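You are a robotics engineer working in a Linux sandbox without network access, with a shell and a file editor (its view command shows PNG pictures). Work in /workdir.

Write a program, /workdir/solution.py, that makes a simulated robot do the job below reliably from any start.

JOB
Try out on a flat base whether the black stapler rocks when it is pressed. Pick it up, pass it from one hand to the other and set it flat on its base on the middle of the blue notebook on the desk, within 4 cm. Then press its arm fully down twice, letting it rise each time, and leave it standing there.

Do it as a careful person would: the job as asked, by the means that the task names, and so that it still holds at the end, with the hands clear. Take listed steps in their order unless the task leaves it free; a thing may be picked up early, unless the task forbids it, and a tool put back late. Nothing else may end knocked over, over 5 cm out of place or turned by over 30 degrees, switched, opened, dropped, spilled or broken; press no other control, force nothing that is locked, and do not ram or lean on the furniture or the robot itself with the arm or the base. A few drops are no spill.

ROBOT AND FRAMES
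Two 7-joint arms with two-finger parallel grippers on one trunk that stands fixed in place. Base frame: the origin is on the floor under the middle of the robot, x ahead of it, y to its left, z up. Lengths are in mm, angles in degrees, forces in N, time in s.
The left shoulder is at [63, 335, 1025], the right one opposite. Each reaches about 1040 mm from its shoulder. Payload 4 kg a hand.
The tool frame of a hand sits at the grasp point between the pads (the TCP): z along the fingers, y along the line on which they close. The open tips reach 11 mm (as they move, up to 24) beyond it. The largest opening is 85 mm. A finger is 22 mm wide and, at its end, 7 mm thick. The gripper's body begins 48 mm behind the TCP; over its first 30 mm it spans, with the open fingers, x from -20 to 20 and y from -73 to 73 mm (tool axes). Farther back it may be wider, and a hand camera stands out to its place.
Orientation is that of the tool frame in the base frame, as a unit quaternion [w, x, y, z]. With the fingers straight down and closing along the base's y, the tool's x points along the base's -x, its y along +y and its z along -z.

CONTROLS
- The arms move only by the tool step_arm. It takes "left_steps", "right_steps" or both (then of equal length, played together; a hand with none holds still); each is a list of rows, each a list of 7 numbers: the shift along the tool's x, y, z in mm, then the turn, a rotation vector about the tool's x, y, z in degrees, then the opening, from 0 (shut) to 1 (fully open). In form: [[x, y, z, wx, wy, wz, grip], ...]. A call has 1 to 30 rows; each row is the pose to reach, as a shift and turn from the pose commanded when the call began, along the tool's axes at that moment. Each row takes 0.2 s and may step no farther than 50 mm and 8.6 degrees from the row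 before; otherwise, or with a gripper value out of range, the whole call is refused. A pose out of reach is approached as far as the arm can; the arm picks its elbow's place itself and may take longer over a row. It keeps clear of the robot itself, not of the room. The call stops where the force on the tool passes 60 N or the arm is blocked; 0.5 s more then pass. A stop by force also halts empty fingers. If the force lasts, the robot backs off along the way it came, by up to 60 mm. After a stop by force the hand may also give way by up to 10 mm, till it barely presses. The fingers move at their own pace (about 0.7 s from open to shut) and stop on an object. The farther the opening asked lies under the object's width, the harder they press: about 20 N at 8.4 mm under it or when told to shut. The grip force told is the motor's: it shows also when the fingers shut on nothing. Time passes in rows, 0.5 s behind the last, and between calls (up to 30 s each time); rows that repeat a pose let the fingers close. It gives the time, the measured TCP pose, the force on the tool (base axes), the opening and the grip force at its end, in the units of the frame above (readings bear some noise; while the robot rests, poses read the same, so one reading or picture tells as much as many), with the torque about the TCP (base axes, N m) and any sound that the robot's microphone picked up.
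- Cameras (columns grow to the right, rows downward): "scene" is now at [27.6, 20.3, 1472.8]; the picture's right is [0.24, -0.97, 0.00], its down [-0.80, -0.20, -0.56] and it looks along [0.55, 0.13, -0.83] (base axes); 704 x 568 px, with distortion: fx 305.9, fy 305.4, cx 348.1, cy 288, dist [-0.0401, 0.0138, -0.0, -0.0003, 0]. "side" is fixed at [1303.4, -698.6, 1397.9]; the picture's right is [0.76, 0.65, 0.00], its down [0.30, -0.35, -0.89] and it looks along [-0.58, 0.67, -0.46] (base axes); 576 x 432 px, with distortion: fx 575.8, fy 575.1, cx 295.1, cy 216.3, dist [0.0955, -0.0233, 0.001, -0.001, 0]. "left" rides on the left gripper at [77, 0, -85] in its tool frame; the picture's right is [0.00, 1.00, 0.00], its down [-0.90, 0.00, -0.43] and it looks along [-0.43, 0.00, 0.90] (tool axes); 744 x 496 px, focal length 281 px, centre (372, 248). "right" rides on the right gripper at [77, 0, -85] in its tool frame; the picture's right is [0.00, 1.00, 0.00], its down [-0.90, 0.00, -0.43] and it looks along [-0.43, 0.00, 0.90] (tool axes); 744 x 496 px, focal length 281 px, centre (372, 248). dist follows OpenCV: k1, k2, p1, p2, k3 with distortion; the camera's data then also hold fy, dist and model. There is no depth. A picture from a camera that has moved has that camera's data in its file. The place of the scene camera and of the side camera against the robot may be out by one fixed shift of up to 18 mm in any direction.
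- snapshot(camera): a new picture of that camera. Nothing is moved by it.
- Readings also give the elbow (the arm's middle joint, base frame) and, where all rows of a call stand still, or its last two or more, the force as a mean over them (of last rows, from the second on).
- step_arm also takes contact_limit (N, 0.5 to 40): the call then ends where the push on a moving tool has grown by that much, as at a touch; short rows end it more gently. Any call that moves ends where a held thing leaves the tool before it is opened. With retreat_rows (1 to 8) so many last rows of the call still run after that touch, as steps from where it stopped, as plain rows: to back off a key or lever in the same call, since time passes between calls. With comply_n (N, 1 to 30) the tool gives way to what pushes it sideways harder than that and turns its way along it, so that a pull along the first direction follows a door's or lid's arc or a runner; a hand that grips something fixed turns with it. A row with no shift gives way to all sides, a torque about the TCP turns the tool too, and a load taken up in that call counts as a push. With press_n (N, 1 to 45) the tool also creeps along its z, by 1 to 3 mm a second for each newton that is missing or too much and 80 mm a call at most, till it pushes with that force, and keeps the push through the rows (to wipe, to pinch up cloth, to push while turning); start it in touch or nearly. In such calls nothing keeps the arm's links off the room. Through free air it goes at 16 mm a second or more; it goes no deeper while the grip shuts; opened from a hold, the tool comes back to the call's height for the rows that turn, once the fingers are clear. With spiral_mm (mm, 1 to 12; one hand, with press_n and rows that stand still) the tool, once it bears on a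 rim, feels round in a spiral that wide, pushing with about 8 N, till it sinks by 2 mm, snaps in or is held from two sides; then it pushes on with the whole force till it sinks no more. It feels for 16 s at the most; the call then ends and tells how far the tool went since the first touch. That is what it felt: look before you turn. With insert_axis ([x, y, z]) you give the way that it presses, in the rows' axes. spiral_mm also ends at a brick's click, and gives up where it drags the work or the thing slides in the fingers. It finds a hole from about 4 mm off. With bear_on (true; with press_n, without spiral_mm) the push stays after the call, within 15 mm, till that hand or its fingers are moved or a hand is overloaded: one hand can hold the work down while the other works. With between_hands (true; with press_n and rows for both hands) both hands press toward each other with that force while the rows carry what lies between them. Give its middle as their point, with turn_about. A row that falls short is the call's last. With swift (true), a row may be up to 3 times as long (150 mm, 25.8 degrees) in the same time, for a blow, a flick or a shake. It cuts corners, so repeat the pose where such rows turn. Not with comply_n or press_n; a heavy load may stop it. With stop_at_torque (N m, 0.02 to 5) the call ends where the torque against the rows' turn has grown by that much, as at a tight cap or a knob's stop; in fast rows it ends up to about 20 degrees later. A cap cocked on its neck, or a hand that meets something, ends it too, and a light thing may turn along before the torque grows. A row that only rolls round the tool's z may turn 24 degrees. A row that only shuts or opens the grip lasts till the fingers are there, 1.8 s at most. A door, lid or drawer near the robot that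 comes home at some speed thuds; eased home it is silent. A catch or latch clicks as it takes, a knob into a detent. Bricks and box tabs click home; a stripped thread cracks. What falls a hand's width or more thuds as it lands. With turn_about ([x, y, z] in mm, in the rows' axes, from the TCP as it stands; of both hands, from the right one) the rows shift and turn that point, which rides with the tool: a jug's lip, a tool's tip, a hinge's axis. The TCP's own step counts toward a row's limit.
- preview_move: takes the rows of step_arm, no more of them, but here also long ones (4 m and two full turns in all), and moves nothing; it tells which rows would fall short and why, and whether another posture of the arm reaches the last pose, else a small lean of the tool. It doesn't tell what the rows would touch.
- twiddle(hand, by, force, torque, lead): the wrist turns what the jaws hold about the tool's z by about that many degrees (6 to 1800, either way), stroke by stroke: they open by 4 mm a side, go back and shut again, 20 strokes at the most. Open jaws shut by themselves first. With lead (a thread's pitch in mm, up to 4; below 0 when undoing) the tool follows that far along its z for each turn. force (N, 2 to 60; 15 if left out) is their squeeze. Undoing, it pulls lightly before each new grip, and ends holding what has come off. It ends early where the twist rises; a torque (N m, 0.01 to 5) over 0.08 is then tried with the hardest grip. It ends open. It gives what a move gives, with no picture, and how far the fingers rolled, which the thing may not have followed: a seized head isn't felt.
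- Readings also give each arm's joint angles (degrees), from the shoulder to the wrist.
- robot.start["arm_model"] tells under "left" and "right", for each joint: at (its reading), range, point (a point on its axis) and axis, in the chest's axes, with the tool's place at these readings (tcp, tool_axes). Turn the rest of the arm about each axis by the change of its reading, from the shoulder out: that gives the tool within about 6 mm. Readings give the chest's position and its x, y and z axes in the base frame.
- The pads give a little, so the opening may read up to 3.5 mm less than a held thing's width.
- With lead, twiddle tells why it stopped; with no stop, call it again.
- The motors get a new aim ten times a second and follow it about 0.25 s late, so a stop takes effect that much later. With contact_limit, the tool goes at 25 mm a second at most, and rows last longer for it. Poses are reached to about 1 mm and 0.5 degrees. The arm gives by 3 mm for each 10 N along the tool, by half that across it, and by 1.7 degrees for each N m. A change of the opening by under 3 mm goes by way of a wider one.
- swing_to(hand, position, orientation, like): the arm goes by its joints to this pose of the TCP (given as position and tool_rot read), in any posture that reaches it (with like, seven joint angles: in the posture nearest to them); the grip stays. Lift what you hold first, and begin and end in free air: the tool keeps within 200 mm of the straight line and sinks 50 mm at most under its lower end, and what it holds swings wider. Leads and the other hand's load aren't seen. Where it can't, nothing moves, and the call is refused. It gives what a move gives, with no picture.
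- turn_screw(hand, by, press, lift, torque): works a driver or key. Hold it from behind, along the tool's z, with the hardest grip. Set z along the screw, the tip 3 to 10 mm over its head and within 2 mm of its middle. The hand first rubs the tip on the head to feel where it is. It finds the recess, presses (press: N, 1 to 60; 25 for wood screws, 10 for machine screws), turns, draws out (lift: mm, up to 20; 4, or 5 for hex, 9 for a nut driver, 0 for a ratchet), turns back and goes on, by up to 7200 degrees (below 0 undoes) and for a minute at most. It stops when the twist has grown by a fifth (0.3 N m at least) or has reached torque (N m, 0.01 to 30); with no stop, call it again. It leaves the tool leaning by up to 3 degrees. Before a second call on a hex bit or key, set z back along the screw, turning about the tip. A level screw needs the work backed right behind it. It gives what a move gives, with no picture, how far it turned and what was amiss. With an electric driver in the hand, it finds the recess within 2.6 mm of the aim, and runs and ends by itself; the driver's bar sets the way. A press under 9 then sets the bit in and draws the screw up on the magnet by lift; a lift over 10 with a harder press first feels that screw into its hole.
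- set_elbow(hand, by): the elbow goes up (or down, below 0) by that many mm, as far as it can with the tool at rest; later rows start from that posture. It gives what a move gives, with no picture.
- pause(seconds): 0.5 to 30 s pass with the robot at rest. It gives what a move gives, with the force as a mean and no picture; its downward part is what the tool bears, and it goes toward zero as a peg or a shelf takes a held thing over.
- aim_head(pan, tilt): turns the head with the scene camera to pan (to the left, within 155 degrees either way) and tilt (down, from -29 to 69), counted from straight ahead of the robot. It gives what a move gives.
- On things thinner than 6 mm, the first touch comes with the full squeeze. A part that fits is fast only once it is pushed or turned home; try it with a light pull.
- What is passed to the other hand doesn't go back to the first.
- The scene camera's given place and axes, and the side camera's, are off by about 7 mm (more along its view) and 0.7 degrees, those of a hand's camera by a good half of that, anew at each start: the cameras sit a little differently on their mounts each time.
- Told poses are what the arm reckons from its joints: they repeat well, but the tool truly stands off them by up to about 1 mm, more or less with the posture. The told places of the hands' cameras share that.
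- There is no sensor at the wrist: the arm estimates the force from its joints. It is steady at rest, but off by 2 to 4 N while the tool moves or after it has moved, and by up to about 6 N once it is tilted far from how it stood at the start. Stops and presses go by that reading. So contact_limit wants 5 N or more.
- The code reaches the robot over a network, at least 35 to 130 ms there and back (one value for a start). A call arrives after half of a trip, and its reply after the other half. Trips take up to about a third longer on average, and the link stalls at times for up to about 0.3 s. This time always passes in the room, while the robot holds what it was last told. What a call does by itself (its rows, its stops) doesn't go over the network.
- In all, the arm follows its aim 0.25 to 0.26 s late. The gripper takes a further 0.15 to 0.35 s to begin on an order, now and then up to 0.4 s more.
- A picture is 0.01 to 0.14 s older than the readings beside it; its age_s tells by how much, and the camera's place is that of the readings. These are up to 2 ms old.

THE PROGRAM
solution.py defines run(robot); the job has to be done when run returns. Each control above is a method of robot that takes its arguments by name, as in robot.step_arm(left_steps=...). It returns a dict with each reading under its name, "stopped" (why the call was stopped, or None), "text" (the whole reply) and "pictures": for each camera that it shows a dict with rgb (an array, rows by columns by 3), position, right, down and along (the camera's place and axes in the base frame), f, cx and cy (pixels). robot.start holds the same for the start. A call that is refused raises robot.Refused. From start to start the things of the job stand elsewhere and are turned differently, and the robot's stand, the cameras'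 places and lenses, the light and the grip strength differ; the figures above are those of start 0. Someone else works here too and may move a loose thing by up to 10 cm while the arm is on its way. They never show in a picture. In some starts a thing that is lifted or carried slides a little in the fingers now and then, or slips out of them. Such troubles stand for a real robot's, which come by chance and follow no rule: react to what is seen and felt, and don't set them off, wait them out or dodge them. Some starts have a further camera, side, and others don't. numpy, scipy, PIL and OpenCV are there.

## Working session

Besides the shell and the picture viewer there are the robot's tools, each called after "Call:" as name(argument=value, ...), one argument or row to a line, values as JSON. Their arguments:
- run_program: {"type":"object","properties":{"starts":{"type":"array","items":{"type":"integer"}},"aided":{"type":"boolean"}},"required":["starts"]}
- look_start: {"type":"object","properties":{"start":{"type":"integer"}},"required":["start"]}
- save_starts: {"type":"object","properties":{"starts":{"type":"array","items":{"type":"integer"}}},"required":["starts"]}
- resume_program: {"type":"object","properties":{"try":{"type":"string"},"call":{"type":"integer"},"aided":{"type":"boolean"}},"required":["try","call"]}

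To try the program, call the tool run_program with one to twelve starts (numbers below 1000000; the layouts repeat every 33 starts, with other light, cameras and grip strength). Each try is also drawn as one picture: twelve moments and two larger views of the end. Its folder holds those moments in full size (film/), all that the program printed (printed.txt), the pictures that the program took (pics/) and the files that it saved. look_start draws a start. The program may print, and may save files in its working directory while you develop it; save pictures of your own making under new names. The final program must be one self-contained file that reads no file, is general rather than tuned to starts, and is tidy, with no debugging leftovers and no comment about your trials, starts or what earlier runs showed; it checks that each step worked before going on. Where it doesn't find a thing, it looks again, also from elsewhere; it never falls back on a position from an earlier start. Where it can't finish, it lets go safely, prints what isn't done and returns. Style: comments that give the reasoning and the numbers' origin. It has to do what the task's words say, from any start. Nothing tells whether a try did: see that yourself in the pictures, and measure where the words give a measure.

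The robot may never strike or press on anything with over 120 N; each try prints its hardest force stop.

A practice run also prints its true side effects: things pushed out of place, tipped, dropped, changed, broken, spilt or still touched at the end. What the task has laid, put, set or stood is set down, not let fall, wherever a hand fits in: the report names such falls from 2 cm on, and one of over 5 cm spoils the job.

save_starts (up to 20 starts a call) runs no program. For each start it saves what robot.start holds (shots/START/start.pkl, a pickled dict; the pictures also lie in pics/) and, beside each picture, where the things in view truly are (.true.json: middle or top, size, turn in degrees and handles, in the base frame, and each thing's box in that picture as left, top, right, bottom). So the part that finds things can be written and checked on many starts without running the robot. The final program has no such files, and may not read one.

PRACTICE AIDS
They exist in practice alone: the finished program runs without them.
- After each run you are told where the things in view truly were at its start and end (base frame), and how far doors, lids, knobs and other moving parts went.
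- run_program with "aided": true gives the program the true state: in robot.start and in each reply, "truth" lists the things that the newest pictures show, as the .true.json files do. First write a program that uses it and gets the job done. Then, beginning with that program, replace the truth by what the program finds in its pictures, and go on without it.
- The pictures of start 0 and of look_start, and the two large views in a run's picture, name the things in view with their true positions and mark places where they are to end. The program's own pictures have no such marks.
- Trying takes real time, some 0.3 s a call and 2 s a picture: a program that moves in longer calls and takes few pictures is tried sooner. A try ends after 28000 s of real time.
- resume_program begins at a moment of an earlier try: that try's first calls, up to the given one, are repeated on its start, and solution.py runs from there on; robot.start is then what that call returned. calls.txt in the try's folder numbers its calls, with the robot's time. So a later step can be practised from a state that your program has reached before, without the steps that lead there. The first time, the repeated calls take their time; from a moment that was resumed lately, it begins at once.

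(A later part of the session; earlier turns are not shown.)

```bash
cd /workdir && sed -n 420,921p solution.py
```

```text
        self.opening = dict.fromkeys(SIDE, WIDE)
        self.mount = {}       # how each hand's camera sits, once that is gauged
        self.carrier = None   # the hand that should be holding the stapler
        self.missed = []      # places of the wrist that an arm didn't get to

    def tool(self, hand):
        pose = frame(*self.now[hand + "_position"])
        pose[:3, :3] = Rotation.from_quat(np.roll(self.now[hand + "_tool_rot"], -1)).as_matrix()
        return pose

    def holds(self, hand):
        """The stapler reads 35 mm across its cap, and about 45 from base to cap at the hinge."""
        return self.opening[hand] == SHUT and 25 < self.now[hand + "_width"] < 55

    def shoulder(self, hand):
        points = self.robot.start["arm_model"][hand]["point"]
        return np.add(self.robot.start["chest position"], [*points[0][:2], points[1][2]])

    def reaches(self, hand, tool):
        return norm(wrist(tool) - self.shoulder(hand)) < UPPER_ARM + FOREARM

    def strain(self, hand, tools):
        """How awkward these tool poses are for the arm with its elbow up; 0 is at ease."""
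        along, arm = tools[..., :3, 2], wrist(tools) - self.shoulder(hand)
        stretch, out = norm(arm, axis=-1), unit(arm)
        aside = unit(np.cross([0, 0, 1], out))
        # The arm ends at 730 mm from shoulder to wrist, and its last joint at 175 degrees.
        cost = (over(stretch, 695) / 10) ** 2 + 20 * over(stretch, 726)
        spin = np.abs(facing(tools) - np.degrees(np.arctan2(out[..., 1], out[..., 0])))
        cost += (over(spin, 110) / 12) ** 2
        # A wrist that isn't bent down or aside is near the posture where it flips over.
        cos = np.clip((stretch ** 2 + FOREARM ** 2 - UPPER_ARM ** 2) / (2 * stretch * FOREARM), -1, 1)
        under_forearm = np.cross(aside, out) * cos[..., None] - out * np.sqrt(1 - cos ** 2)[..., None]
        bend = (along * under_forearm).sum(-1) + 0.6 * np.abs((along * aside).sum(-1))
        cost += (over(0.3, bend) / 0.1) ** 2
        # A wall may stand close on the arm's own side, and on the far side is the other arm.
        outboard = SIDE[hand] * arm[..., 1]
        cost += (over(outboard, 40) / 40) ** 2 + (over(-outboard, 400) / 80) ** 2
        for place in self.missed:   # so that the next attempt goes another way
            cost += over(150, norm(wrist(tools) - place, axis=-1)) / 10
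        return cost

    def glide(self, hand, goal, mm, **limits):
        """One straight call at mm a row. Tells whether the hand met something."""
        for _ in range(2):   # word of a lost load also ends a call, of either hand
            step = step_between(self.tool(hand), goal)
            count = min(int(max(norm(step[:3]) / mm, norm(step[3:]) / 6)) + 1, 30)
            rows = [[*(step * (k + 1) / count).tolist(), self.opening[hand] / WIDE] for k in range(count)]
            self.now = self.robot.step_arm(**{hand + "_steps": rows}, **limits)
            if self.carrier and not self.holds(self.carrier):
                self.carrier = None
                raise Setback("the stapler slipped out of the fingers")
            if "left the tool" not in (self.now["stopped"] or ""):
                break
        return bool(self.now["stopped"])

    def move(self, hand, goal, mm=30):
        """Go through free air in legs of up to 150 mm and 30 degrees.

        Blending the headings, and not taking the shortest turn, keeps the last joint
        off its ends. Between the legs the elbow is kept from swinging out to a wall.
        """
        start, end = numbers(self.tool(hand) @ DOWN), numbers(goal @ DOWN)
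        legs = int(max(norm((end - start)[:3]) / 150, norm((end - start)[3:]) / 30)) + 1
        for stage in np.linspace(start, end, legs + 1)[1:]:
            if self.glide(hand, frame(*stage) @ DOWN, mm):
                raise Setback(f"the {hand} arm was stopped: {self.now['stopped']}")
            self.tuck_elbow(hand)
        if not near(self.tool(hand), goal, 10, 5):
            self.missed.append(wrist(goal))
            raise Setback(f"the {hand} arm fell short of its goal")

    def make_room(self, hand, goal):
        """Move the idle hand outward, to 250 mm beside this hand's wrist, or as far as is safe."""
        idle = OTHER[hand]
        pose = self.tool(idle)
        aside = min(SIDE[idle] * wrist(goal)[1] + 250, 440)
        if aside > SIDE[idle] * pose[1, 3] + 20:
            pose[1, 3] = SIDE[idle] * aside
            self.move(idle, pose)

    def tuck_elbow(self, hand):
        """Raise an elbow that has drifted outward from over the line from shoulder to wrist."""
        outward = SIDE[hand] * unit(np.cross([0, 0, 1], wrist(self.tool(hand)) - self.shoulder(hand)))
        if (self.now[hand + "_elbow"] - self.shoulder(hand)) @ outward > 90:
            self.now = self.robot.set_elbow(hand=hand, by=100)

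    def untwist(self, hand, goal):
        """Swing a twisted arm to a goal in free air, before a joint flips over or runs to its end."""
        if np.abs(np.subtract(self.now[hand + "_joint angles"], EASY_POSTURE)).max() > 35:
            turn = np.roll(Rotation.from_matrix(goal[:3, :3]).as_quat(), 1)
            self.now = self.robot.swing_to(hand=hand, position=goal[:3, 3].tolist(),
                                           orientation=turn.tolist(), like=EASY_POSTURE)

    def grip(self, hand, opening):
        self.opening[hand] = opening
        self.glide(hand, self.tool(hand), 1)

    def upward_force(self, hand):
        self.now = self.robot.pause(seconds=0.5)
        return self.now[hand + "_ft_force"][2]

    def picture(self, hand):
        return self.robot.snapshot(camera=hand)["pictures"][hand]

    def look(self):
        parts = [placed(self.tool(hand), part)
                 for hand in SIDE for part in hand_parts(self.now[hand + "_width"])]
        return [View(self.picture(hand), self.mount[hand], parts) for hand in SIDE]

    def get_ready(self):
        """Swing both hands round so that their cameras ride on top, and gauge the cameras."""
        for hand in SIDE:   # first to free air before the shoulders, as the swing is wide
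            pose = self.tool(hand)
            pose[:3, 3] = 430, SIDE[hand] * 250, DESK + 300
            self.opening[hand] = WIDE
            if self.glide(hand, pose, 35):
                raise Setback(f"the {hand} arm was stopped: {self.now['stopped']}")
        for hand in SIDE:
            self.untwist(hand, lookout(hand))
        self.mount = {hand: camera_mount(self.picture(hand), self.tool(hand)) for hand in SIDE}


def wrist(tools):
    return backed(tools, HAND)[..., :3, 3]


def facing(tools):
    """The heading that the tool's camera side faces."""
    return np.degrees(np.arctan2(tools[..., 0, 1], -tools[..., 1, 1]))


# Poses that overlook the desk from above all that stands on it, as x, distance from the
# robot's middle, height, turn inward and lean forward.
LOOKOUTS = ((470, 260, 340, 12, 38), (540, 190, 370, 12, 42), (520, 330, 380, 0, 25))


def lookout(hand, number=0):
    x, aside, height, inward, lean = LOOKOUTS[number]
    return frame(x, SIDE[hand] * aside, DESK + height, -SIDE[hand] * inward, 0, -lean) @ DOWN


# -------------------------------------------------------------------- the job

CARRY = 65      # height of the carried base: low, yet well over the small things on the desk
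ATTEMPTS = 15   # slips may come several in a row


def grasp_on_cap(x, lean, roll=0, skew=0):
    """The tool's pose in the stapler's frame, with its pads on the cap's flanks at x.

    The hand leans out over the nearer end, which leaves the other end free. Its camera
    faces the stapler's middle, or away from it where lean is negative. roll tips the hand
    to a side, and skew turns it about the upright.
    """
    height = np.interp(x, (-25, 35, 55), (46, 38, 33))   # the flanks' lower edge
    return frame(x, 0, height, np.where((x > 0) != (lean < 0), 180, 0) + skew, roll, -lean) @ DOWN


def has_room(grasp):
    """Whether the open hand slides in 4 mm clear of the desk and 6 mm clear of the flanks."""
    x, y, z = placed(inv(grasp), np.vstack(STAPLER.parts[1:])).T
    passed_by = (np.abs(x) < 25) & (z < 25)
    lowest = placed(grasp, np.vstack(hand_parts(OPEN)))[:, 2].min()
    return lowest > 4 and np.abs(y[passed_by]).max() < OPEN / 2 - 6


def squared(stapler, tool):
    """The stapler's pose once the closing pads have turned it to lie along them."""
    skew = (facing(tool) - np.degrees(np.arctan2(stapler[1, 0], stapler[0, 0])) + 90) % 180 - 90
    return frame(*tool[:3, 3], skew) @ frame(*-tool[:3, 3]) @ stapler


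class Job:
    def __init__(self, robot):
        self.rig = Rig(robot)
        self.stapler = self.notebook = None   # their poses when last seen
        self.home = None     # where the stapler stood at first
        self.hand = None     # the hand whose turn it is
        self.grasp = None    # the carrier's pose in the stapler's frame
        self.front = np.inf  # the nearest x known to be over the desk
        self.passed = self.set_down = self.pressed = False
        self.rocking = []    # degrees by which the base tilted, for each full press

    # ---- looking

    def survey(self):
        """Find both things from above, from other lookouts too if need be."""
        notebook = None
        for number in range(len(LOOKOUTS)):
            for hand in SIDE:
                self.rig.opening[hand] = WIDE
                self.rig.move(hand, lookout(hand, number))
                self.rig.untwist(hand, lookout(hand, number))
            views = self.rig.look()
            notebook = find_notebook(views) if notebook is None else notebook
            stapler = None if notebook is None else find_stapler(views, notebook)
            if stapler is not None:
                self.stapler, self.notebook = stapler, notebook
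                self.front = min(self.front, placed(stapler, STAPLER.parts[0])[:, 0].min(),
                                 placed(notebook, NOTEBOOK.parts[0])[:, 0].min())
                return
        raise Setback(f"the {'notebook' if notebook is None else 'stapler'} is nowhere to be seen")

    def watch(self):
        """Measure the stapler anew, in the hand or where it stood, and give the views."""
        carrier, views = self.rig.carrier, self.rig.look()
        expected = self.rig.tool(carrier) @ inv(self.grasp) if carrier else self.stapler
        score, pose = follow(views, expected, held=bool(carrier))
        if score < (IN_HAND if carrier else FOLLOWED):
            raise Setback("the stapler is no longer where it was")
        if not carrier and norm((pose - expected)[:2, 3]) > 20:   # more than the open fingers allow for
            raise Setback("the stapler has moved")
        self.stapler = pose
        if carrier:
            self.grasp = inv(pose) @ self.rig.tool(carrier)
        return views

    def watch_notebook(self):
        """Measure both things; the free hand looks from elsewhere if the notebook is hidden."""
        for number in range(len(LOOKOUTS)):
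            if number:
                self.rig.move(OTHER[self.hand], lookout(OTHER[self.hand], number))
            views = self.watch()
            notebook = find_notebook(views)
            if notebook is not None:
                self.notebook = notebook
                return views
        raise Setback("the notebook is out of sight")

    def off_middle(self):
        return norm((self.stapler - self.notebook)[:2, 3])

    def stands_on_middle(self):
        """40 mm are allowed, less 12 for errors. There it either stands flat or has tipped over."""
        return self.off_middle() < 28 and tilt(self.stapler) < 20

    # ---- the steps

    def seize(self, hand, grasp):
        """Slide the open fingers over the cap, and shut them once it is seen between them."""
        rig = self.rig
        rig.move(hand, backed(self.stapler @ grasp, 60), 20)
        self.watch()
        for _ in range(3):
            rig.glide(hand, self.stapler @ grasp, 5, contact_limit=8)
            self.watch()
            if near(rig.tool(hand), self.stapler @ grasp, 7, 12):
                rig.grip(hand, SHUT)
                break
        if not rig.holds(hand):
            raise Setback("the fingers got no hold of the stapler")
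        self.grasp = inv(squared(self.stapler, rig.tool(hand))) @ rig.tool(hand)
        rig.carrier = hand

    def lift(self, grasp):
        """Come down to the stapler, looking on the way as it may be moved, and take it up."""
        rig, hand = self.rig, self.hand
        if not rig.reaches(hand, self.stapler @ grasp):
            raise Setback(f"the stapler is beyond the {hand} arm's reach")
        rig.make_room(hand, backed(self.stapler @ grasp, 60))
        rig.opening[hand] = OPEN
        rig.move(hand, raised(backed(self.stapler @ grasp, 60), 40))
        self.watch()
        self.seize(hand, grasp)
        out = (rig.tool(hand)[:3, 3] - rig.shoulder(hand))[:2]
        if norm(out) > 940:   # a fully stretched arm can't lift, so it draws the stapler nearer first
            rig.move(hand, frame(*920 * unit(out) - out, 3) @ rig.tool(hand), 10)
        rig.move(hand, raised(rig.tool(hand), DESK + CARRY - self.stapler[2, 3]), 10)
        self.watch()

    def pick_up(self):
        rig, hand = self.rig, self.hand
        x, lean, roll, skew = grid((-50, -36, 36, 50), (-12, *range(30, 71, 5)),
                                   range(-25, 26, 5), range(-40, 41, 10))
        grasps = grasp_on_cap(x, lean, roll, skew)
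        tools = self.stapler @ grasps
        cost = rig.strain(hand, tools) + rig.strain(hand, backed(tools, 60))
        # Best is a square grip near the middle, leaning 40 degrees; the others reach farther.
        cost += over(np.abs(x), 36) / 2 + (roll / 7) ** 2 + (skew / 10) ** 2
        cost += np.where(lean > 0, ((lean - 40) / 20) ** 2, 1)
        # The end on the hand's own side needs the least turning afterwards.
        cost += 2 * (1 - np.sign(x) * self.stapler[1, 0] * SIDE[hand])
        self.lift(next(filter(has_room, grasps[cost.argsort()])))

    def stand_up(self):
        """Take a stapler that fell on its side to a clear spot, and roll it onto its base."""
        rig, hand = self.rig, self.hand
        up = np.sign(self.stapler[2, 1])   # which flank is on top
        # Base and cap are gripped beside the hinge, where that doesn't press the arm home.
        flip, lean, heading = grid((0, 180), (0, 15, 30), range(0, 360, 15))
        grasps = frame(51, up * FLANK, 23, 0, -up * 90) @ frame(0, 0, 0, flip, 0, -lean) @ DOWN
        clear_spot = raised(self.notebook, NOTEBOOK_TOP) if self.passed else self.home
        goals = raised(frame(*clear_spot[:3, 3], heading, up * 90), FLANK) @ grasps
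        cost = rig.strain(hand, raised(self.stapler @ grasps, 100)) + rig.strain(hand, raised(goals, 100))
        best = np.argmin(cost + (lean / 15) ** 2 + (facing(goals) / 30) ** 2)
        self.lift(grasps[best])
        rig.move(hand, raised(goals[best], 25), 20)
        self.watch()
        self.put_down()

        # The shut tips' edge (7 mm aside) bears on the flank 13 mm from the base, a slant at
        # which neither they nor the stapler slide. It follows an arc about the base's lower
        # edge, 5 mm tighter than the stapler is wide, past the 55 degrees at which it tips.
        rig.grip(hand, SHUT)
        self.watch()
        tips, pivot = self.stapler @ grasps[best], self.stapler @ frame(51, -up * FLANK, 0)
        for angle, radius in ((0, 55), (0, 32), (20, 32), (40, 32), (60, 32), (70, 70), (30, 140)):
            tips[:3, 3] = placed(pivot @ frame(0, 0, -7, 0, -up * angle), (0, up * radius, 13))
            rig.glide(hand, backed(tips, tip_reach(0)), 3 if radius < 50 else 8)

    def free_end(self):
        """The taker's grasp: 76 mm along and leaning 52 degrees, the hands clear each other."""
        held_at = self.grasp[0, 3]
        return grasp_on_cap(-np.sign(held_at) * np.clip(76 - abs(held_at), 32, 55), 52)

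    def hand_over(self):
        rig, giver, taker = self.rig, self.hand, OTHER[self.hand]
        # The stapler is held out crosswise, low over the desk between the two things'
        # places, so that it lands safely if it slips.
        depth, y, skew, roll = grid((40, 70, 100), range(-200, 251, 25),
                                    range(-30, 31, 10), range(-45, 46, 5))
        crosswise = np.sign(self.grasp[0, 3]) * SIDE[giver] * 90
        offers = frame(self.front + depth, y, DESK + CARRY + 40, crosswise + skew, roll) @ frame(z=-40)
        between = (self.stapler[1, 3] + self.notebook[1, 3]) / 2
        cost = (roll / 10) ** 2 + (skew / 25) ** 2 + ((y - between) / 120) ** 2 + ((depth - 100) / 40) ** 2
        # Falling on the notebook's edge would tip it over.
        cost += (over(190, norm((offers - self.notebook)[:, :2, 3], axis=1)) / 40) ** 2
        for hand, tools in ((giver, offers @ self.grasp), (taker, offers @ self.free_end())):
            cost += rig.strain(hand, tools) + rig.strain(hand, backed(tools, 70))
        offer = offers[cost.argmin()]

        rig.move(giver, offer @ self.grasp, 20)
        rig.opening[taker] = OPEN
        rig.move(taker, backed(offer @ self.free_end(), 90))
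        self.watch()
        self.seize(taker, self.free_end())
        rig.grip(giver, OPEN)
        self.passed, self.hand = True, taker   # it never goes back to the giver
        rig.move(giver, backed(rig.tool(giver), 70), 15)
        self.watch()
        rig.move(giver, lookout(giver))

    def set_on_notebook(self):
        rig, hand = self.rig, self.hand
        headings = np.arange(-180, 180, 5)

        def tool_over_middle(heading, height):
            return frame(*self.notebook[:2, 3], DESK + NOTEBOOK_TOP + height, heading) @ self.grasp

        # Turned 60 degrees inward, the hand shows the stapler's side to the other camera.
        # Its wrist stays over the front of the desk, as tall things stand farther back.
        tools = tool_over_middle(headings, 0)
        cost = (rig.strain(hand, tools) + ((facing(tools) + SIDE[hand] * 60) / 20) ** 2
                + (over(wrist(tools)[:, 0], self.front + 80) / 20) ** 2)
        heading = headings[cost.argmin()]

        for _ in range(4):
            rig.move(hand, tool_over_middle(heading, 25), 20)
            self.watch_notebook()
            if self.off_middle() < 20:
                break
        else:
            raise Setback("the notebook doesn't stay under the stapler")
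        rig.move(hand, tool_over_middle(heading, 12), 10)
        self.put_down()
        self.watch()
        if not self.stands_on_middle():
            raise Setback("the stapler didn't come to stand on the notebook's middle")
        self.set_down = True

    def put_down(self):
        """Lower the stapler onto what is under it, let go and leave upward."""
        rig, hand = self.rig, self.hand
        held = rig.tool(hand) @ inv(self.grasp)
        corners = placed(held, np.vstack(STAPLER.parts))
        floor = DESK + NOTEBOOK_TOP * over_notebook(self.notebook, corners)
        self.stapler = raised(held, (floor - corners[:, 2]).max())
        # The arm's spring is too soft for a sure touch, so the way down is also limited:
        # 4 mm more than is seen seats the base without pressing the arm.
        rig.glide(hand, raised(self.stapler @ self.grasp, -4), 1.5, contact_limit=6)
        rig.carrier = None
        rig.grip(hand, OPEN)
        rig.glide(hand, raised(backed(rig.tool(hand), 20), 90), 15)

    def standing(self):
        """The stapler's pose, set level under its cap, which is the part seen best."""
        x, y, _ = placed(self.stapler, [0, 0, 45])
        return frame(x, y, DESK + NOTEBOOK_TOP, numbers(self.stapler)[3])

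    def press(self, touch):
        """Press the arm to its stop, see how the base stands meanwhile, and lift off."""
        rig, hand, rest = self.rig, self.hand, self.standing()
        way = rest[:3, :3] @ unit(np.array([-0.2, 0, -1]))   # the touched spot's arc about the hinge
        rig.move(hand, frame(*-12 * way) @ rest @ touch, 10)
        idle = rig.upward_force(hand)
        # The spring gives with 3 to 6 N over 15 mm, so 12 N can only be the stop. The
        # robot's own arm yields about 1 mm a newton, so the way asked for is longer.
        asked = 0
        for step in (12 + 28, 4, 4, 4):
            rig.glide(hand, frame(*step * way) @ rig.tool(hand), 2.5)
            asked += step
            force = rig.upward_force(hand) - idle
            if force > 12:
                break
        sunk = (rig.tool(hand) - rest @ touch)[:3, 3] @ way
        _, pressed = fit(rig.look(), PRESSED_STAPLER, rest, ROCKING)
        rig.glide(hand, frame(*-(asked + 25) * way) @ rig.tool(hand), 5)
        if force <= 12 or not 11 < sunk < 24:
            raise Setback("the stapler's arm wasn't felt at its stop")
        self.rocking.append(tilt(pressed))

    def press_twice(self):
        rig, hand = self.rig, self.hand
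        # The shut tips' edge (11 mm aside, 24 ahead of the TCP) meets the crown of the cap
        # well within the base, with the hand leaning along the stapler, not across it.
        heading, lean = grid(range(0, 360, 15), range(10, 56, 5))
        touches = frame(-42, 0, 57, heading, 0, -lean) @ DOWN @ frame(11, 0, -24)
        tools = self.standing() @ touches
        cost = (rig.strain(hand, tools) + (lean / 30) ** 2 + 30 * np.abs(np.sin(np.radians(heading)))
                + ((facing(tools) + SIDE[hand] * 50) / 50) ** 2)
        touch = touches[cost.argmin()]

        rig.opening[hand] = SHUT
        rig.move(hand, raised(self.standing() @ touch, 70))
        while True:
            views = self.watch_notebook()
            if not self.stands_on_middle():
                raise Setback("the stapler no longer stands on the notebook's middle")
            up, _ = fit(views, STAPLER, self.standing(), ROCKING)
            down, _ = fit(views, PRESSED_STAPLER, self.standing(), ROCKING)
            if down > 1.1 * up:
                raise Setback("the stapler's arm hasn't risen")
            if len(self.rocking) == 2:
                break
            self.press(touch)
        self.pressed = True
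        rig.move(hand, raised(rig.tool(hand), 50))

    # ---- the whole

    def attempt(self):
        """Do whatever is still to do, beginning and ending with a look at the desk."""
        if not self.rig.mount:
            self.rig.get_ready()
        self.survey()
        if not (self.set_down and self.stands_on_middle()):
            self.set_down, self.pressed, self.rocking = False, False, []
            if self.hand is None:   # the hand on the notebook's side is to get it second
                self.hand = "left" if self.stapler[1, 3] > self.notebook[1, 3] else "right"
                self.home = self.stapler
            if lying(self.stapler):
                self.stand_up()
                self.survey()
            if lying(self.stapler):
                raise Setback("the stapler still lies on its side")
            self.pick_up()
            if not self.passed:
                self.hand_over()
            self.set_on_notebook()
        if not self.pressed:
            self.press_twice()
            self.survey()
        if not self.stands_on_middle():
            raise Setback("the stapler has left the notebook's middle")

    def back_off(self):
        """Draw an empty hand back; set down what a hand still holds, and leave it."""
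        rig = self.rig
        rig.carrier = None
        if self.hand and rig.holds(OTHER[self.hand]) and not rig.holds(self.hand):
            self.passed, self.hand = True, OTHER[self.hand]
            self.grasp = inv(self.stapler) @ rig.tool(self.hand)
        loaded = self.hand and rig.holds(self.hand)
        for hand in SIDE:
            if rig.tool(hand)[2, 3] < DESK + 200 and not (loaded and hand == self.hand):
                rig.grip(hand, OPEN)
                rig.glide(hand, raised(backed(rig.tool(hand), 60), 20), 15)
        if loaded:
            self.put_down()

    def undone(self):
        steps = {"passing the stapler to the other hand": self.passed,
                 "setting it on the middle of the notebook": self.set_down and self.stands_on_middle(),
                 "pressing it twice": self.pressed}
        return [step for step, done in steps.items() if not done] or ["the last check"]


def run(robot):
    job = Job(robot)
    for _ in range(ATTEMPTS):
        try:
            job.attempt()
        except (Setback, robot.Refused) as trouble:
            print(f"Setback: {trouble}.")
            job.back_off()
            continue
        # Tilts are seen to about 2 degrees.
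        print(f"Done: the stapler stands {job.off_middle():.0f} mm from the notebook's middle, and",
              "rocked" if max(job.rocking) > 4 else "wasn't seen to rock", "when pressed.")
        return
    print("Not done:", ", ".join(job.undone()) + ".")
```

Call:
run_program(
  starts=[418,419,420,421,422,423,424,425,426,427,428,429],
)

```text
start 418: the program ran to its end; ended at 245 s after 150 calls; force stops 0; side effects: none; picture: runs/028_start418/film.png
truly, at the start (base frame, mm): stapler middle [763.0, 368.0, 776.0], turned 165.0 degrees; notebook middle [739.0, 60.0, 766.0], turned 23.0 degrees; stapler arm middle [762.0, 368.0, 801.0], turned to -0.0 degrees (shut 0.0, open 9.0)
truly, at the end (base frame, mm): stapler middle [743.0, 62.0, 789.0], turned 60.0 degrees; notebook middle [739.0, 60.0, 766.0], turned 23.0 degrees; stapler arm middle [744.0, 64.0, 814.0], turned to -0.0 degrees (shut 0.0, open 9.0)
truly, parts that move: stapler arm turns from 0 (shut) to 9 (open) degrees: -0 at the start, -0 to 9 on the way, -0 at the end; rear wheel turns from 0 (shut) to 360 (open) degrees: 0 at the start, 0 to 0 on the way, 0 at the end; front wheel turns from 0 (shut) to 360 (open) degrees: 0 at the start, 0 to 0 on the way, 0 at the end
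Setback: the stapler slipped out of the fingers.
Done: the stapler stands 3 mm from the notebook's middle, and wasn't seen to rock when pressed.

start 419: the program ran to its end; ended at 169 s after 106 calls; force stops 0; side effects: none; picture: runs/028_start419/film.png
truly, at the start (base frame, mm): stapler middle [790.0, 68.0, 776.0], turned -78.0 degrees; notebook middle [902.0, -189.0, 766.0], turned 171.0 degrees; stapler arm middle [790.0, 67.0, 801.0], turned to -0.0 degrees (shut 0.0, open 9.0)
truly, at the end (base frame, mm): stapler middle [902.0, -186.0, 789.0], turned -135.0 degrees; notebook middle [902.0, -189.0, 766.0], turned 171.0 degrees; stapler arm middle [901.0, -187.0, 814.0], turned to -0.0 degrees (shut 0.0, open 9.0)
truly, parts that move: stapler arm turns from 0 (shut) to 9 (open) degrees: -0 at the start, -0 to 9 on the way, -0 at the end; rear wheel turns from 0 (shut) to 360 (open) degrees: 0 at the start, 0 to 0 on the way, 0 at the end; front wheel turns from 0 (shut) to 360 (open) degrees: 0 at the start, 0 to 0 on the way, 0 at the end; right hutch drawer slides from 0 (shut) to 150 (open) mm: 0 at the start, 0 to 0 on the way, 0 at the end; radio volume knob turns from 0 (shut) to 270 (open) degrees: 0 at the start, 0 to 0 on the way, 0 at the end; radio tuning knob turns from 0 (shut) to 270 (open) degrees: 0 at the start, 0 to 0 on the way, 0 at the end
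Setback: the stapler is no longer where it was.
Done: the stapler stands 3 mm from the notebook's middle, and wasn't seen to rock when pressed.

start 420: the program ran to its end; ended at 150 s after 92 calls; force stops 0; side effects: none; picture: runs/028_start420/film.png
truly, at the start (base frame, mm): stapler middle [787.0, 408.0, 776.0], turned -12.0 degrees; notebook middle [844.0, 50.0, 766.0], turned 88.0 degrees; stapler arm middle [788.0, 408.0, 801.0], turned to -0.0 degrees (shut 0.0, open 9.0)
truly, at the end (base frame, mm): stapler middle [846.0, 53.0, 789.0], turned -121.0 degrees; notebook middle [844.0, 50.0, 766.0], turned 88.0 degrees; stapler arm middle [845.0, 52.0, 814.0], turned to -0.0 degrees (shut 0.0, open 9.0)
truly, parts that move: stapler arm turns from 0 (shut) to 9 (open) degrees: -0 at the start, -0 to 9 on the way, -0 at the end; rear wheel turns from 0 (shut) to 360 (open) degrees: 0 at the start, 0 to 0 on the way, 0 at the end; front wheel turns from 0 (shut) to 360 (open) degrees: 0 at the start, 0 to 0 on the way, 0 at the end
Done: the stapler stands 9 mm from the notebook's middle, and wasn't seen to rock when pressed.

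start 421: the program ran to its end; ended at 142 s after 88 calls; force stops 0; side effects: none; picture: runs/028_start421/film.png
truly, at the start (base frame, mm): stapler middle [724.0, 27.0, 776.0], turned -10.0 degrees; notebook middle [696.0, -271.0, 766.0], turned -114.0 degrees; stapler arm middle [725.0, 27.0, 801.0], turned to -0.0 degrees (shut 0.0, open 9.0)
truly, at the end (base frame, mm): stapler middle [698.0, -271.0, 789.0], turned -140.0 degrees; notebook middle [696.0, -271.0, 766.0], turned -114.0 degrees; stapler arm middle [697.0, -272.0, 814.0], turned to -0.0 degrees (shut 0.0, open 9.0)
truly, parts that move: stapler arm turns from 0 (shut) to 9 (open) degrees: -0 at the start, -0 to 9 on the way, -0 at the end; front wheel turns from 0 (shut) to 360 (open) degrees: 0 at the start, 0 to 0 on the way, 0 at the end; rear wheel turns from 0 (shut) to 360 (open) degrees: 0 at the start, 0 to 0 on the way, 0 at the end
Done: the stapler stands 5 mm from the notebook's middle, and wasn't seen to rock when pressed.

start 422: the program ran to its end; ended at 177 s after 103 calls; force stops 0; side effects: none; picture: runs/028_start422/film.png
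truly, at the start (base frame, mm): stapler middle [803.0, 153.0, 776.0], turned -175.0 degrees; notebook middle [742.0, -263.0, 766.0], turned -156.0 degrees; stapler arm middle [802.0, 153.0, 801.0], turned to -0.0 degrees (shut 0.0, open 9.0)
truly, at the end (base frame, mm): stapler middle [741.0, -263.0, 789.0], turned 40.0 degrees; notebook middle [742.0, -263.0, 766.0], turned -156.0 degrees; stapler arm middle [742.0, -262.0, 814.0], turned to -0.0 degrees (shut 0.0, open 9.0)
truly, parts that move: stapler arm turns from 0 (shut) to 9 (open) degrees: -0 at the start, -0 to 9 on the way, -0 at the end; front wheel turns from 0 (shut) to 360 (open) degrees: 0 at the start, 0 to 0 on the way, 0 at the end; rear wheel turns from 0 (shut) to 360 (open) degrees: 0 at the start, 0 to 0 on the way, 0 at the end
Setback: the stapler is no longer where it was.
Done: the stapler stands 3 mm from the notebook's middle, and wasn't seen to rock when pressed.

start 423: the program ran to its end; ended at 134 s after 85 calls; force stops 0; side effects: none; picture: runs/028_start423/film.png
truly, at the start (base frame, mm): stapler middle [659.0, 114.0, 776.0], turned -81.0 degrees; notebook middle [709.0, -252.0, 766.0], turned 51.0 degrees; stapler arm middle [659.0, 112.0, 801.0], turned to -0.0 degrees (shut 0.0, open 9.0)
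truly, at the end (base frame, mm): stapler middle [713.0, -249.0, 789.0], turned -141.0 degrees; notebook middle [709.0, -252.0, 766.0], turned 51.0 degrees; stapler arm middle [711.0, -250.0, 814.0], turned to -0.0 degrees (shut 0.0, open 9.0)
truly, parts that move: stapler arm turns from 0 (shut) to 9 (open) degrees: -0 at the start, -0 to 9 on the way, -0 at the end; rear wheel turns from 0 (shut) to 360 (open) degrees: 0 at the start, 0 to 0 on the way, 0 at the end; front wheel turns from 0 (shut) to 360 (open) degrees: 0 at the start, 0 to 0 on the way, 0 at the end
Done: the stapler stands 3 mm from the notebook's middle, and wasn't seen to rock when pressed.

start 424: the program ran to its end; ended at 151 s after 91 calls; force stops 0; side effects: none; picture: runs/028_start424/film.png
truly, at the start (base frame, mm): stapler middle [844.0, 193.0, 776.0], turned 10.0 degrees; notebook middle [860.0, -117.0, 766.0], turned 161.0 degrees; stapler arm middle [845.0, 193.0, 801.0], turned to -0.0 degrees (shut 0.0, open 9.0)
truly, at the end (base frame, mm): stapler middle [858.0, -113.0, 789.0], turned -120.0 degrees; notebook middle [860.0, -117.0, 766.0], turned 161.0 degrees; stapler arm middle [858.0, -114.0, 814.0], turned to -0.0 degrees (shut 0.0, open 9.0)
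truly, parts that move: stapler arm turns from 0 (shut) to 9 (open) degrees: -0 at the start, -0 to 9 on the way, -0 at the end; rear wheel turns from 0 (shut) to 360 (open) degrees: 0 at the start, 0 to 0 on the way, 0 at the end; front wheel turns from 0 (shut) to 360 (open) degrees: 0 at the start, 0 to 0 on the way, 0 at the end
Done: the stapler stands 5 mm from the notebook's middle, and wasn't seen to rock when pressed.

start 425: the program ran to its end; ended at 177 s after 105 calls; force stops 0; side effects: none; picture: runs/028_start425/film.png
truly, at the start (base frame, mm): stapler middle [717.0, 112.0, 776.0], turned -161.0 degrees; notebook middle [822.0, -158.0, 766.0], turned -98.0 degrees; stapler arm middle [716.0, 111.0, 801.0], turned to -0.0 degrees (shut 0.0, open 9.0)
truly, at the end (base frame, mm): stapler middle [825.0, -159.0, 789.0], turned 50.0 degrees; notebook middle [822.0, -158.0, 766.0], turned -98.0 degrees; stapler arm middle [825.0, -158.0, 814.0], turned to -0.0 degrees (shut 0.0, open 9.0)
truly, parts that move: stapler arm turns from 0 (shut) to 9 (open) degrees: -0 at the start, -0 to 9 on the way, -0 at the end; front wheel turns from 0 (shut) to 360 (open) degrees: 0 at the start, 0 to 0 on the way, 0 at the end; rear wheel turns from 0 (shut) to 360 (open) degrees: 0 at the start, 0 to 0 on the way, 0 at the end
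Setback: the stapler has moved.
Done: the stapler stands 4 mm from the notebook's middle, and wasn't seen to rock when pressed.

start 426: the program ran to its end; ended at 170 s after 105 calls; force stops 0; side effects: none; picture: runs/028_start426/film.png
truly, at the start (base frame, mm): stapler middle [872.0, 131.0, 776.0], turned 94.0 degrees; notebook middle [873.0, -127.0, 766.0], turned 95.0 degrees; stapler arm middle [872.0, 132.0, 801.0], turned to -0.0 degrees (shut 0.0, open 9.0)
truly, at the end (base frame, mm): stapler middle [874.0, -122.0, 789.0], turned 60.0 degrees; notebook middle [873.0, -127.0, 766.0], turned 95.0 degrees; stapler arm middle [875.0, -121.0, 814.0], turned to -0.0 degrees (shut 0.0, open 9.0)
truly, parts that move: stapler arm turns from 0 (shut) to 9 (open) degrees: -0 at the start, -0 to 9 on the way, -0 at the end; rear wheel turns from 0 (shut) to 360 (open) degrees: 0 at the start, 0 to 0 on the way, 0 at the end; front wheel turns from 0 (shut) to 360 (open) degrees: 0 at the start, 0 to 0 on the way, 0 at the end
Setback: the stapler slipped out of the fingers.
Done: the stapler stands 6 mm from the notebook's middle, and wasn't seen to rock when pressed.

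start 427: the program ran to its end; ended at 151 s after 100 calls; force stops 0; side effects: none; picture: runs/028_start427/film.png
truly, at the start (base frame, mm): stapler middle [754.0, 2.0, 776.0], turned -166.0 degrees; notebook middle [822.0, -248.0, 766.0], turned 22.0 degrees; stapler arm middle [753.0, 2.0, 801.0], turned to -0.0 degrees (shut 0.0, open 9.0)
truly, at the end (base frame, mm): stapler middle [828.0, -247.0, 789.0], turned 35.0 degrees; notebook middle [822.0, -248.0, 766.0], turned 22.0 degrees; stapler arm middle [829.0, -246.0, 814.0], turned to -0.0 degrees (shut 0.0, open 9.0)
truly, parts that move: stapler arm turns from 0 (shut) to 9 (open) degrees: -0 at the start, -0 to 9 on the way, -0 at the end; front wheel turns from 0 (shut) to 360 (open) degrees: 0 at the start, 0 to 0 on the way, 0 at the end
Setback: it found no way there; nothing moved.
Done: the stapler stands 4 mm from the notebook's middle, and wasn't seen to rock when pressed.

start 428: the program ran to its end; ended at 144 s after 89 calls; force stops 0; side effects: none; picture: runs/028_start428/film.png
truly, at the start (base frame, mm): stapler middle [926.0, -71.0, 776.0], turned 173.0 degrees; notebook middle [851.0, -363.0, 766.0], turned -153.0 degrees; stapler arm middle [925.0, -71.0, 801.0], turned to -0.0 degrees (shut 0.0, open 9.0)
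truly, at the end (base frame, mm): stapler middle [850.0, -363.0, 789.0], turned 25.0 degrees; notebook middle [851.0, -363.0, 766.0], turned -153.0 degrees; stapler arm middle [851.0, -362.0, 814.0], turned to -0.0 degrees (shut 0.0, open 9.0)
truly, parts that move: stapler arm turns from 0 (shut) to 9 (open) degrees: -0 at the start, -0 to 9 on the way, -0 at the end; front wheel turns from 0 (shut) to 360 (open) degrees: 0 at the start, 0 to 0 on the way, 0 at the end; rear wheel turns from 0 (shut) to 360 (open) degrees: 0 at the start, 0 to 0 on the way, 0 at the end
Done: the stapler stands 5 mm from the notebook's middle, and wasn't seen to rock when pressed.

start 429: the program ran to its end; ended at 246 s after 141 calls; force stops 0; side effects: none; picture: runs/028_start429/film.png
truly, at the start (base frame, mm): stapler middle [727.0, 353.0, 776.0], turned 57.0 degrees; notebook middle [773.0, 1.0, 766.0], turned 106.0 degrees; stapler arm middle [728.0, 354.0, 801.0], turned to -0.0 degrees (shut 0.0, open 9.0)
truly, at the end (base frame, mm): stapler middle [773.0, 4.0, 789.0], turned -121.0 degrees; notebook middle [773.0, 1.0, 766.0], turned 106.0 degrees; stapler arm middle [772.0, 3.0, 814.0], turned to -0.0 degrees (shut 0.0, open 9.0)
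truly, parts that move: stapler arm turns from 0 (shut) to 9 (open) degrees: -0 at the start, -0 to 9 on the way, -0 at the end; front wheel turns from 0 (shut) to 360 (open) degrees: 0 at the start, 0 to 0 on the way, 0 at the end; rear wheel turns from 0 (shut) to 360 (open) degrees: 0 at the start, 0 to 0 on the way, 0 at the end
Setback: the stapler slipped out of the fingers.
Setback: the stapler slipped out of the fingers.
Done: the stapler stands 7 mm from the notebook's middle, and wasn't seen to rock when pressed.
```

```bash
cd /workdir && cut -c1-260 runs/028_start427/calls.txt | sed -n 1,30p; echo ...; grep -n -i -E "swing|refus" runs/028_start427/calls.txt | cut -c1-330
```

```text
1 1.6 s step_arm
2 2.5 s step_arm
3 11.0 s swing_to
4 12.2 s step_arm
5 12.9 s step_arm
6 19.8 s swing_to
7 19.8 s snapshot
8 20.0 s snapshot
9 21.1 s step_arm
10 21.8 s step_arm
11 21.9 s snapshot
12 21.9 s snapshot
13 37.4 s step_arm
14 39.3 s step_arm
15 40.9 s step_arm
16 42.5 s step_arm
17 42.5 s snapshot
18 42.6 s snapshot
19 44.3 s step_arm
20 44.3 s snapshot
21 44.4 s snapshot
22 49.1 s step_arm
23 49.2 s snapshot
24 49.3 s snapshot
25 52.1 s step_arm
26 52.1 s snapshot
27 52.2 s snapshot
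28 54.8 s step_arm
29 54.8 s snapshot
30 54.9 s snapshot
...
3:3 11.0 s swing_to
6:6 19.8 s swing_to
97:97 151.1 s swing_to
```

View /workdir/runs/028_start427/film.png

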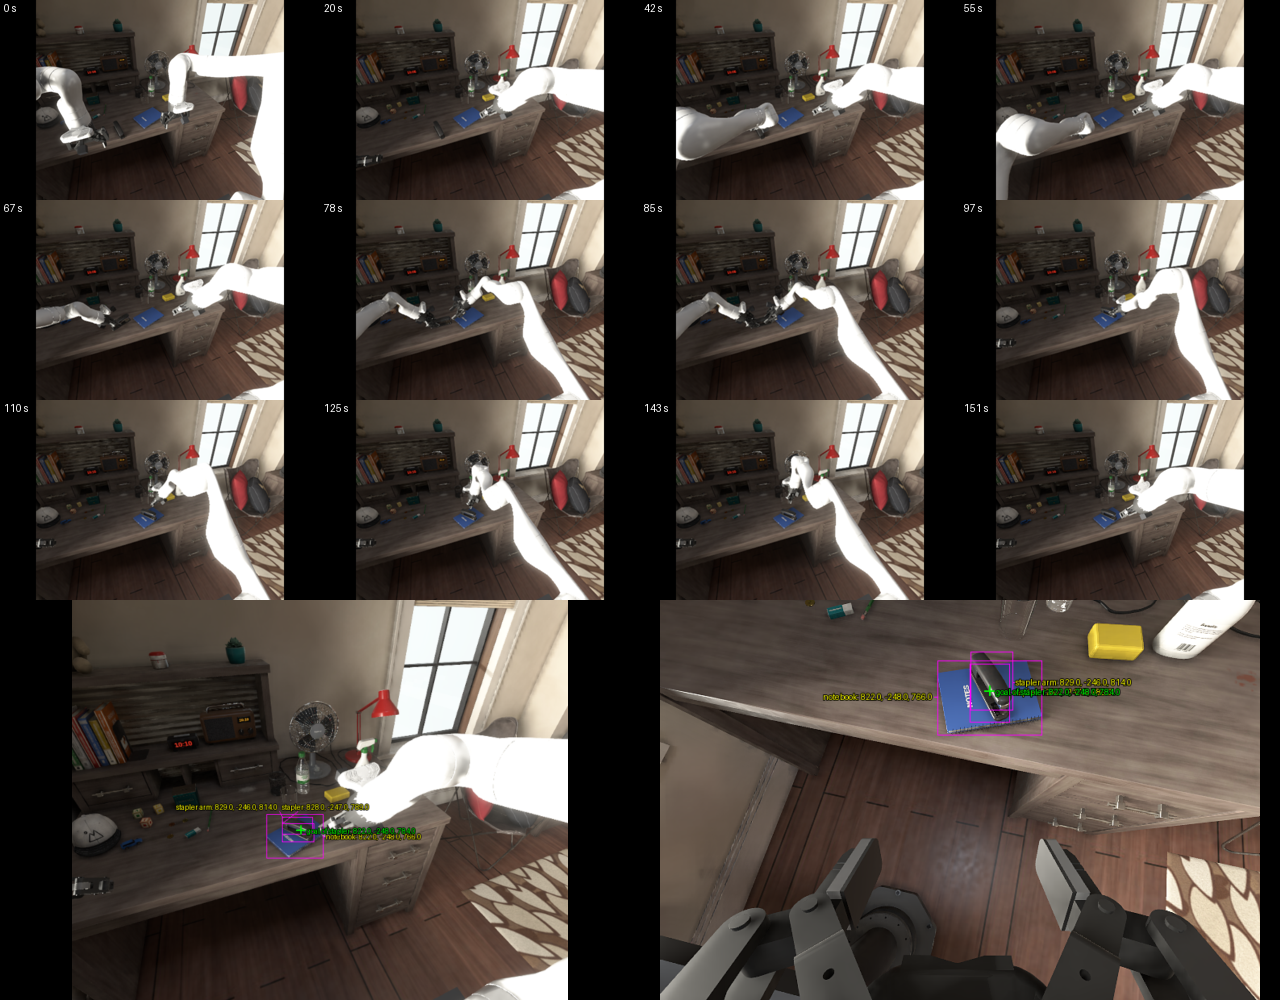

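View /workdir/runs/028_start418/film.png

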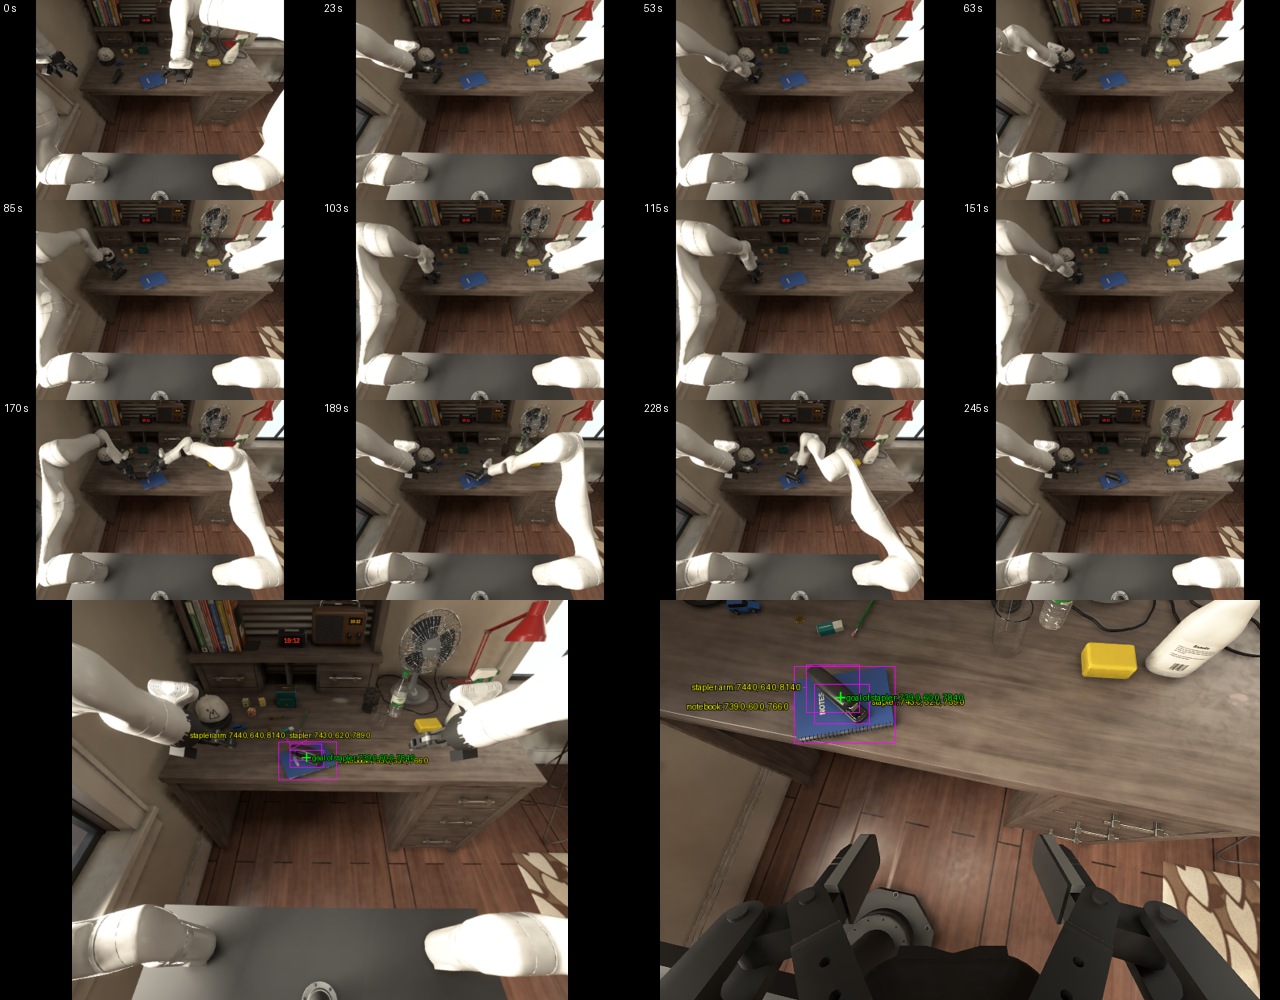

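```bash
cd /workdir && grep -l "no way" runs/*/printed.txt; grep -c "no way" runs/*/printed.txt | grep -v ":0"; ls runs | wc -l; cat dev_tail.py; ls *.py
```

```text
runs/028_start427/printed.txt
runs/028_start427/printed.txt:1
162


# ======================= development wrapper (not in the final file)
import pickle as _pk
_run=run
def _thing(r,n): return next((t for t in r.get('truth',[]) if t['name']==n),None)
class _Spy:
    def __init__(s,robot): s.r=robot; s.start=robot.start; s.Refused=robot.Refused; s.log=open('log.txt','w'); s.elb=0; s.truth=None
    def __getattr__(s,name):
        def call(**kw):
            try: r=getattr(s.r,name)(**kw)
            except s.Refused as e: print('REFUSED',name,e,file=s.log,flush=True); raise
            if 'truth' in r: s.truth=r['truth']
            if name in('snapshot','preview_move'): return r
            h=kw.get('hand') or ('left' if 'left_steps' in kw else 'right')
            T=frame(*r[h+'_position']); T[:3,:3]=Rotation.from_quat(np.roll(r[h+'_tool_rot'],-1)).as_matrix()
            s.elb=max(s.elb,r['left_elbow'][1],-r['right_elbow'][1]) if r['time']>12 else 0
            st,a=_thing(r,'stapler'),_thing(r,'stapler arm'); I=lambda v:' '.join('%d'%round(x) for x in v)
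            print('%.0f'%r['time'],name[:5],h[0],I(numbers(T@DOWN)),'| F',I(r[h+'_ft_force']),'w',r[h+'_width'],'| j',I(r[h+'_joint angles']),'| e',I(r[h+'_elbow']),r['stopped'] or '',('| S '+I(st['centre'])+' %s %s arm %s'%(st['yaw'],st['tilt'],a and a['now'])) if st else '',file=s.log,flush=True)
            return r
        return call
def run(robot):
    global follow,find_stapler,find_notebook,print,fit
    import builtins
    spy=_Spy(robot); shots=[]; low=[1]
    def print(*a,file=None,**k):
        builtins.print(*a,file=spy.log,flush=True)
        if file is None: builtins.print(*a)
    N=lambda T:None if T is None else numbers(T).round(1).tolist()
    f0,f1,f2,l0,p0=follow,find_stapler,find_notebook,Rig.look,Rig.picture
    def follow(v,e,held):
        r=f0(v,e,held); print('   follow %.2f'%r[0],N(r[1]),'d',N(inv(e)@r[1]),file=spy.log); shots[-1].update(expected=e,held=held,found=r); low.append(r[0]); return r
    f3=fit
    def fit(v,sh,g,d):
        r=f3(v,sh,g,d)
        if d is ROCKING: print('   fit',sh is STAPLER and 'up' or 'down','%.2f tilt %.1f'%(r[0],tilt(r[1])),file=spy.log)
        return r
    def find_stapler(v,n): r=f1(v,n); print('   find_stapler',N(r),file=spy.log); return r
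    def find_notebook(v): r=f2(v); print('   find_notebook',N(r),file=spy.log); shots[-1]['nb']=r; return r
    def look(s): shots.append(dict(pics={},now={k:v for k,v in s.now.items() if k!='pictures'},mount=dict(s.mount),tag=tag[-1])); r=l0(s); shots[-1]['truth']=spy.truth or []; return r
    def picture(s,h):
        p=p0(s,h); cnt[0]+=1
        if shots: shots[-1]['pics'][h]={**p,'rgb':cnt[0]}
        return p
    Rig.look,Rig.picture=look,picture; tag=['']; cnt=[0]
    for n in ('survey','pick_up','hand_over','set_on_notebook','press','press_twice','back_off','stand_up'):
        if hasattr(Job,n):
            def w(s,*a,_f=getattr(Job,n),_n=n): tag.append(_n); print('==',_n,file=spy.log); return _f(s,*a)
            setattr(Job,n,w)
    if '_hook' in globals(): _hook(spy)
    try: _run(spy)
    finally:
        _pk.dump(shots,open('looks.pkl','wb')); print('elbow %d low scores'%spy.elb,np.sort(low)[:3].round(2).tolist())
a1.py
a2.py
a3.py
a4.py
aided.py
bundle.py
cal1.py
cal2.py
cal3.py
cal4.py
data.py
dev_tail.py
ev.py
ev2.py
ev3.py
ev4.py
ev5.py
ev6.py
ev7.py
ex1.py
ex2.py
ex3.py
final.py
hook_faults.py
hook_park.py
hook_tip.py
jj.py
lib0.py
lk.py
lk2.py
mont.py
opt.py
ov.py
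solution.py
summ.py
t1.py
t10.py
t11.py
t12.py
t13.py
t14.py
t15.py
t16.py
t17.py
t2.py
t3.py
t4.py
t5.py
t6.py
t7.py
t8.py
t9.py
v1.py
v2.py
v3.py
v4.py
vis.py
```

Call:
save_starts(
  starts=[427],
)

```text
shots/427: start.pkl, pics/000_scene.true.json, pics/000_right.true.json, pics/000_left.true.json, pics/000_side.true.json
```

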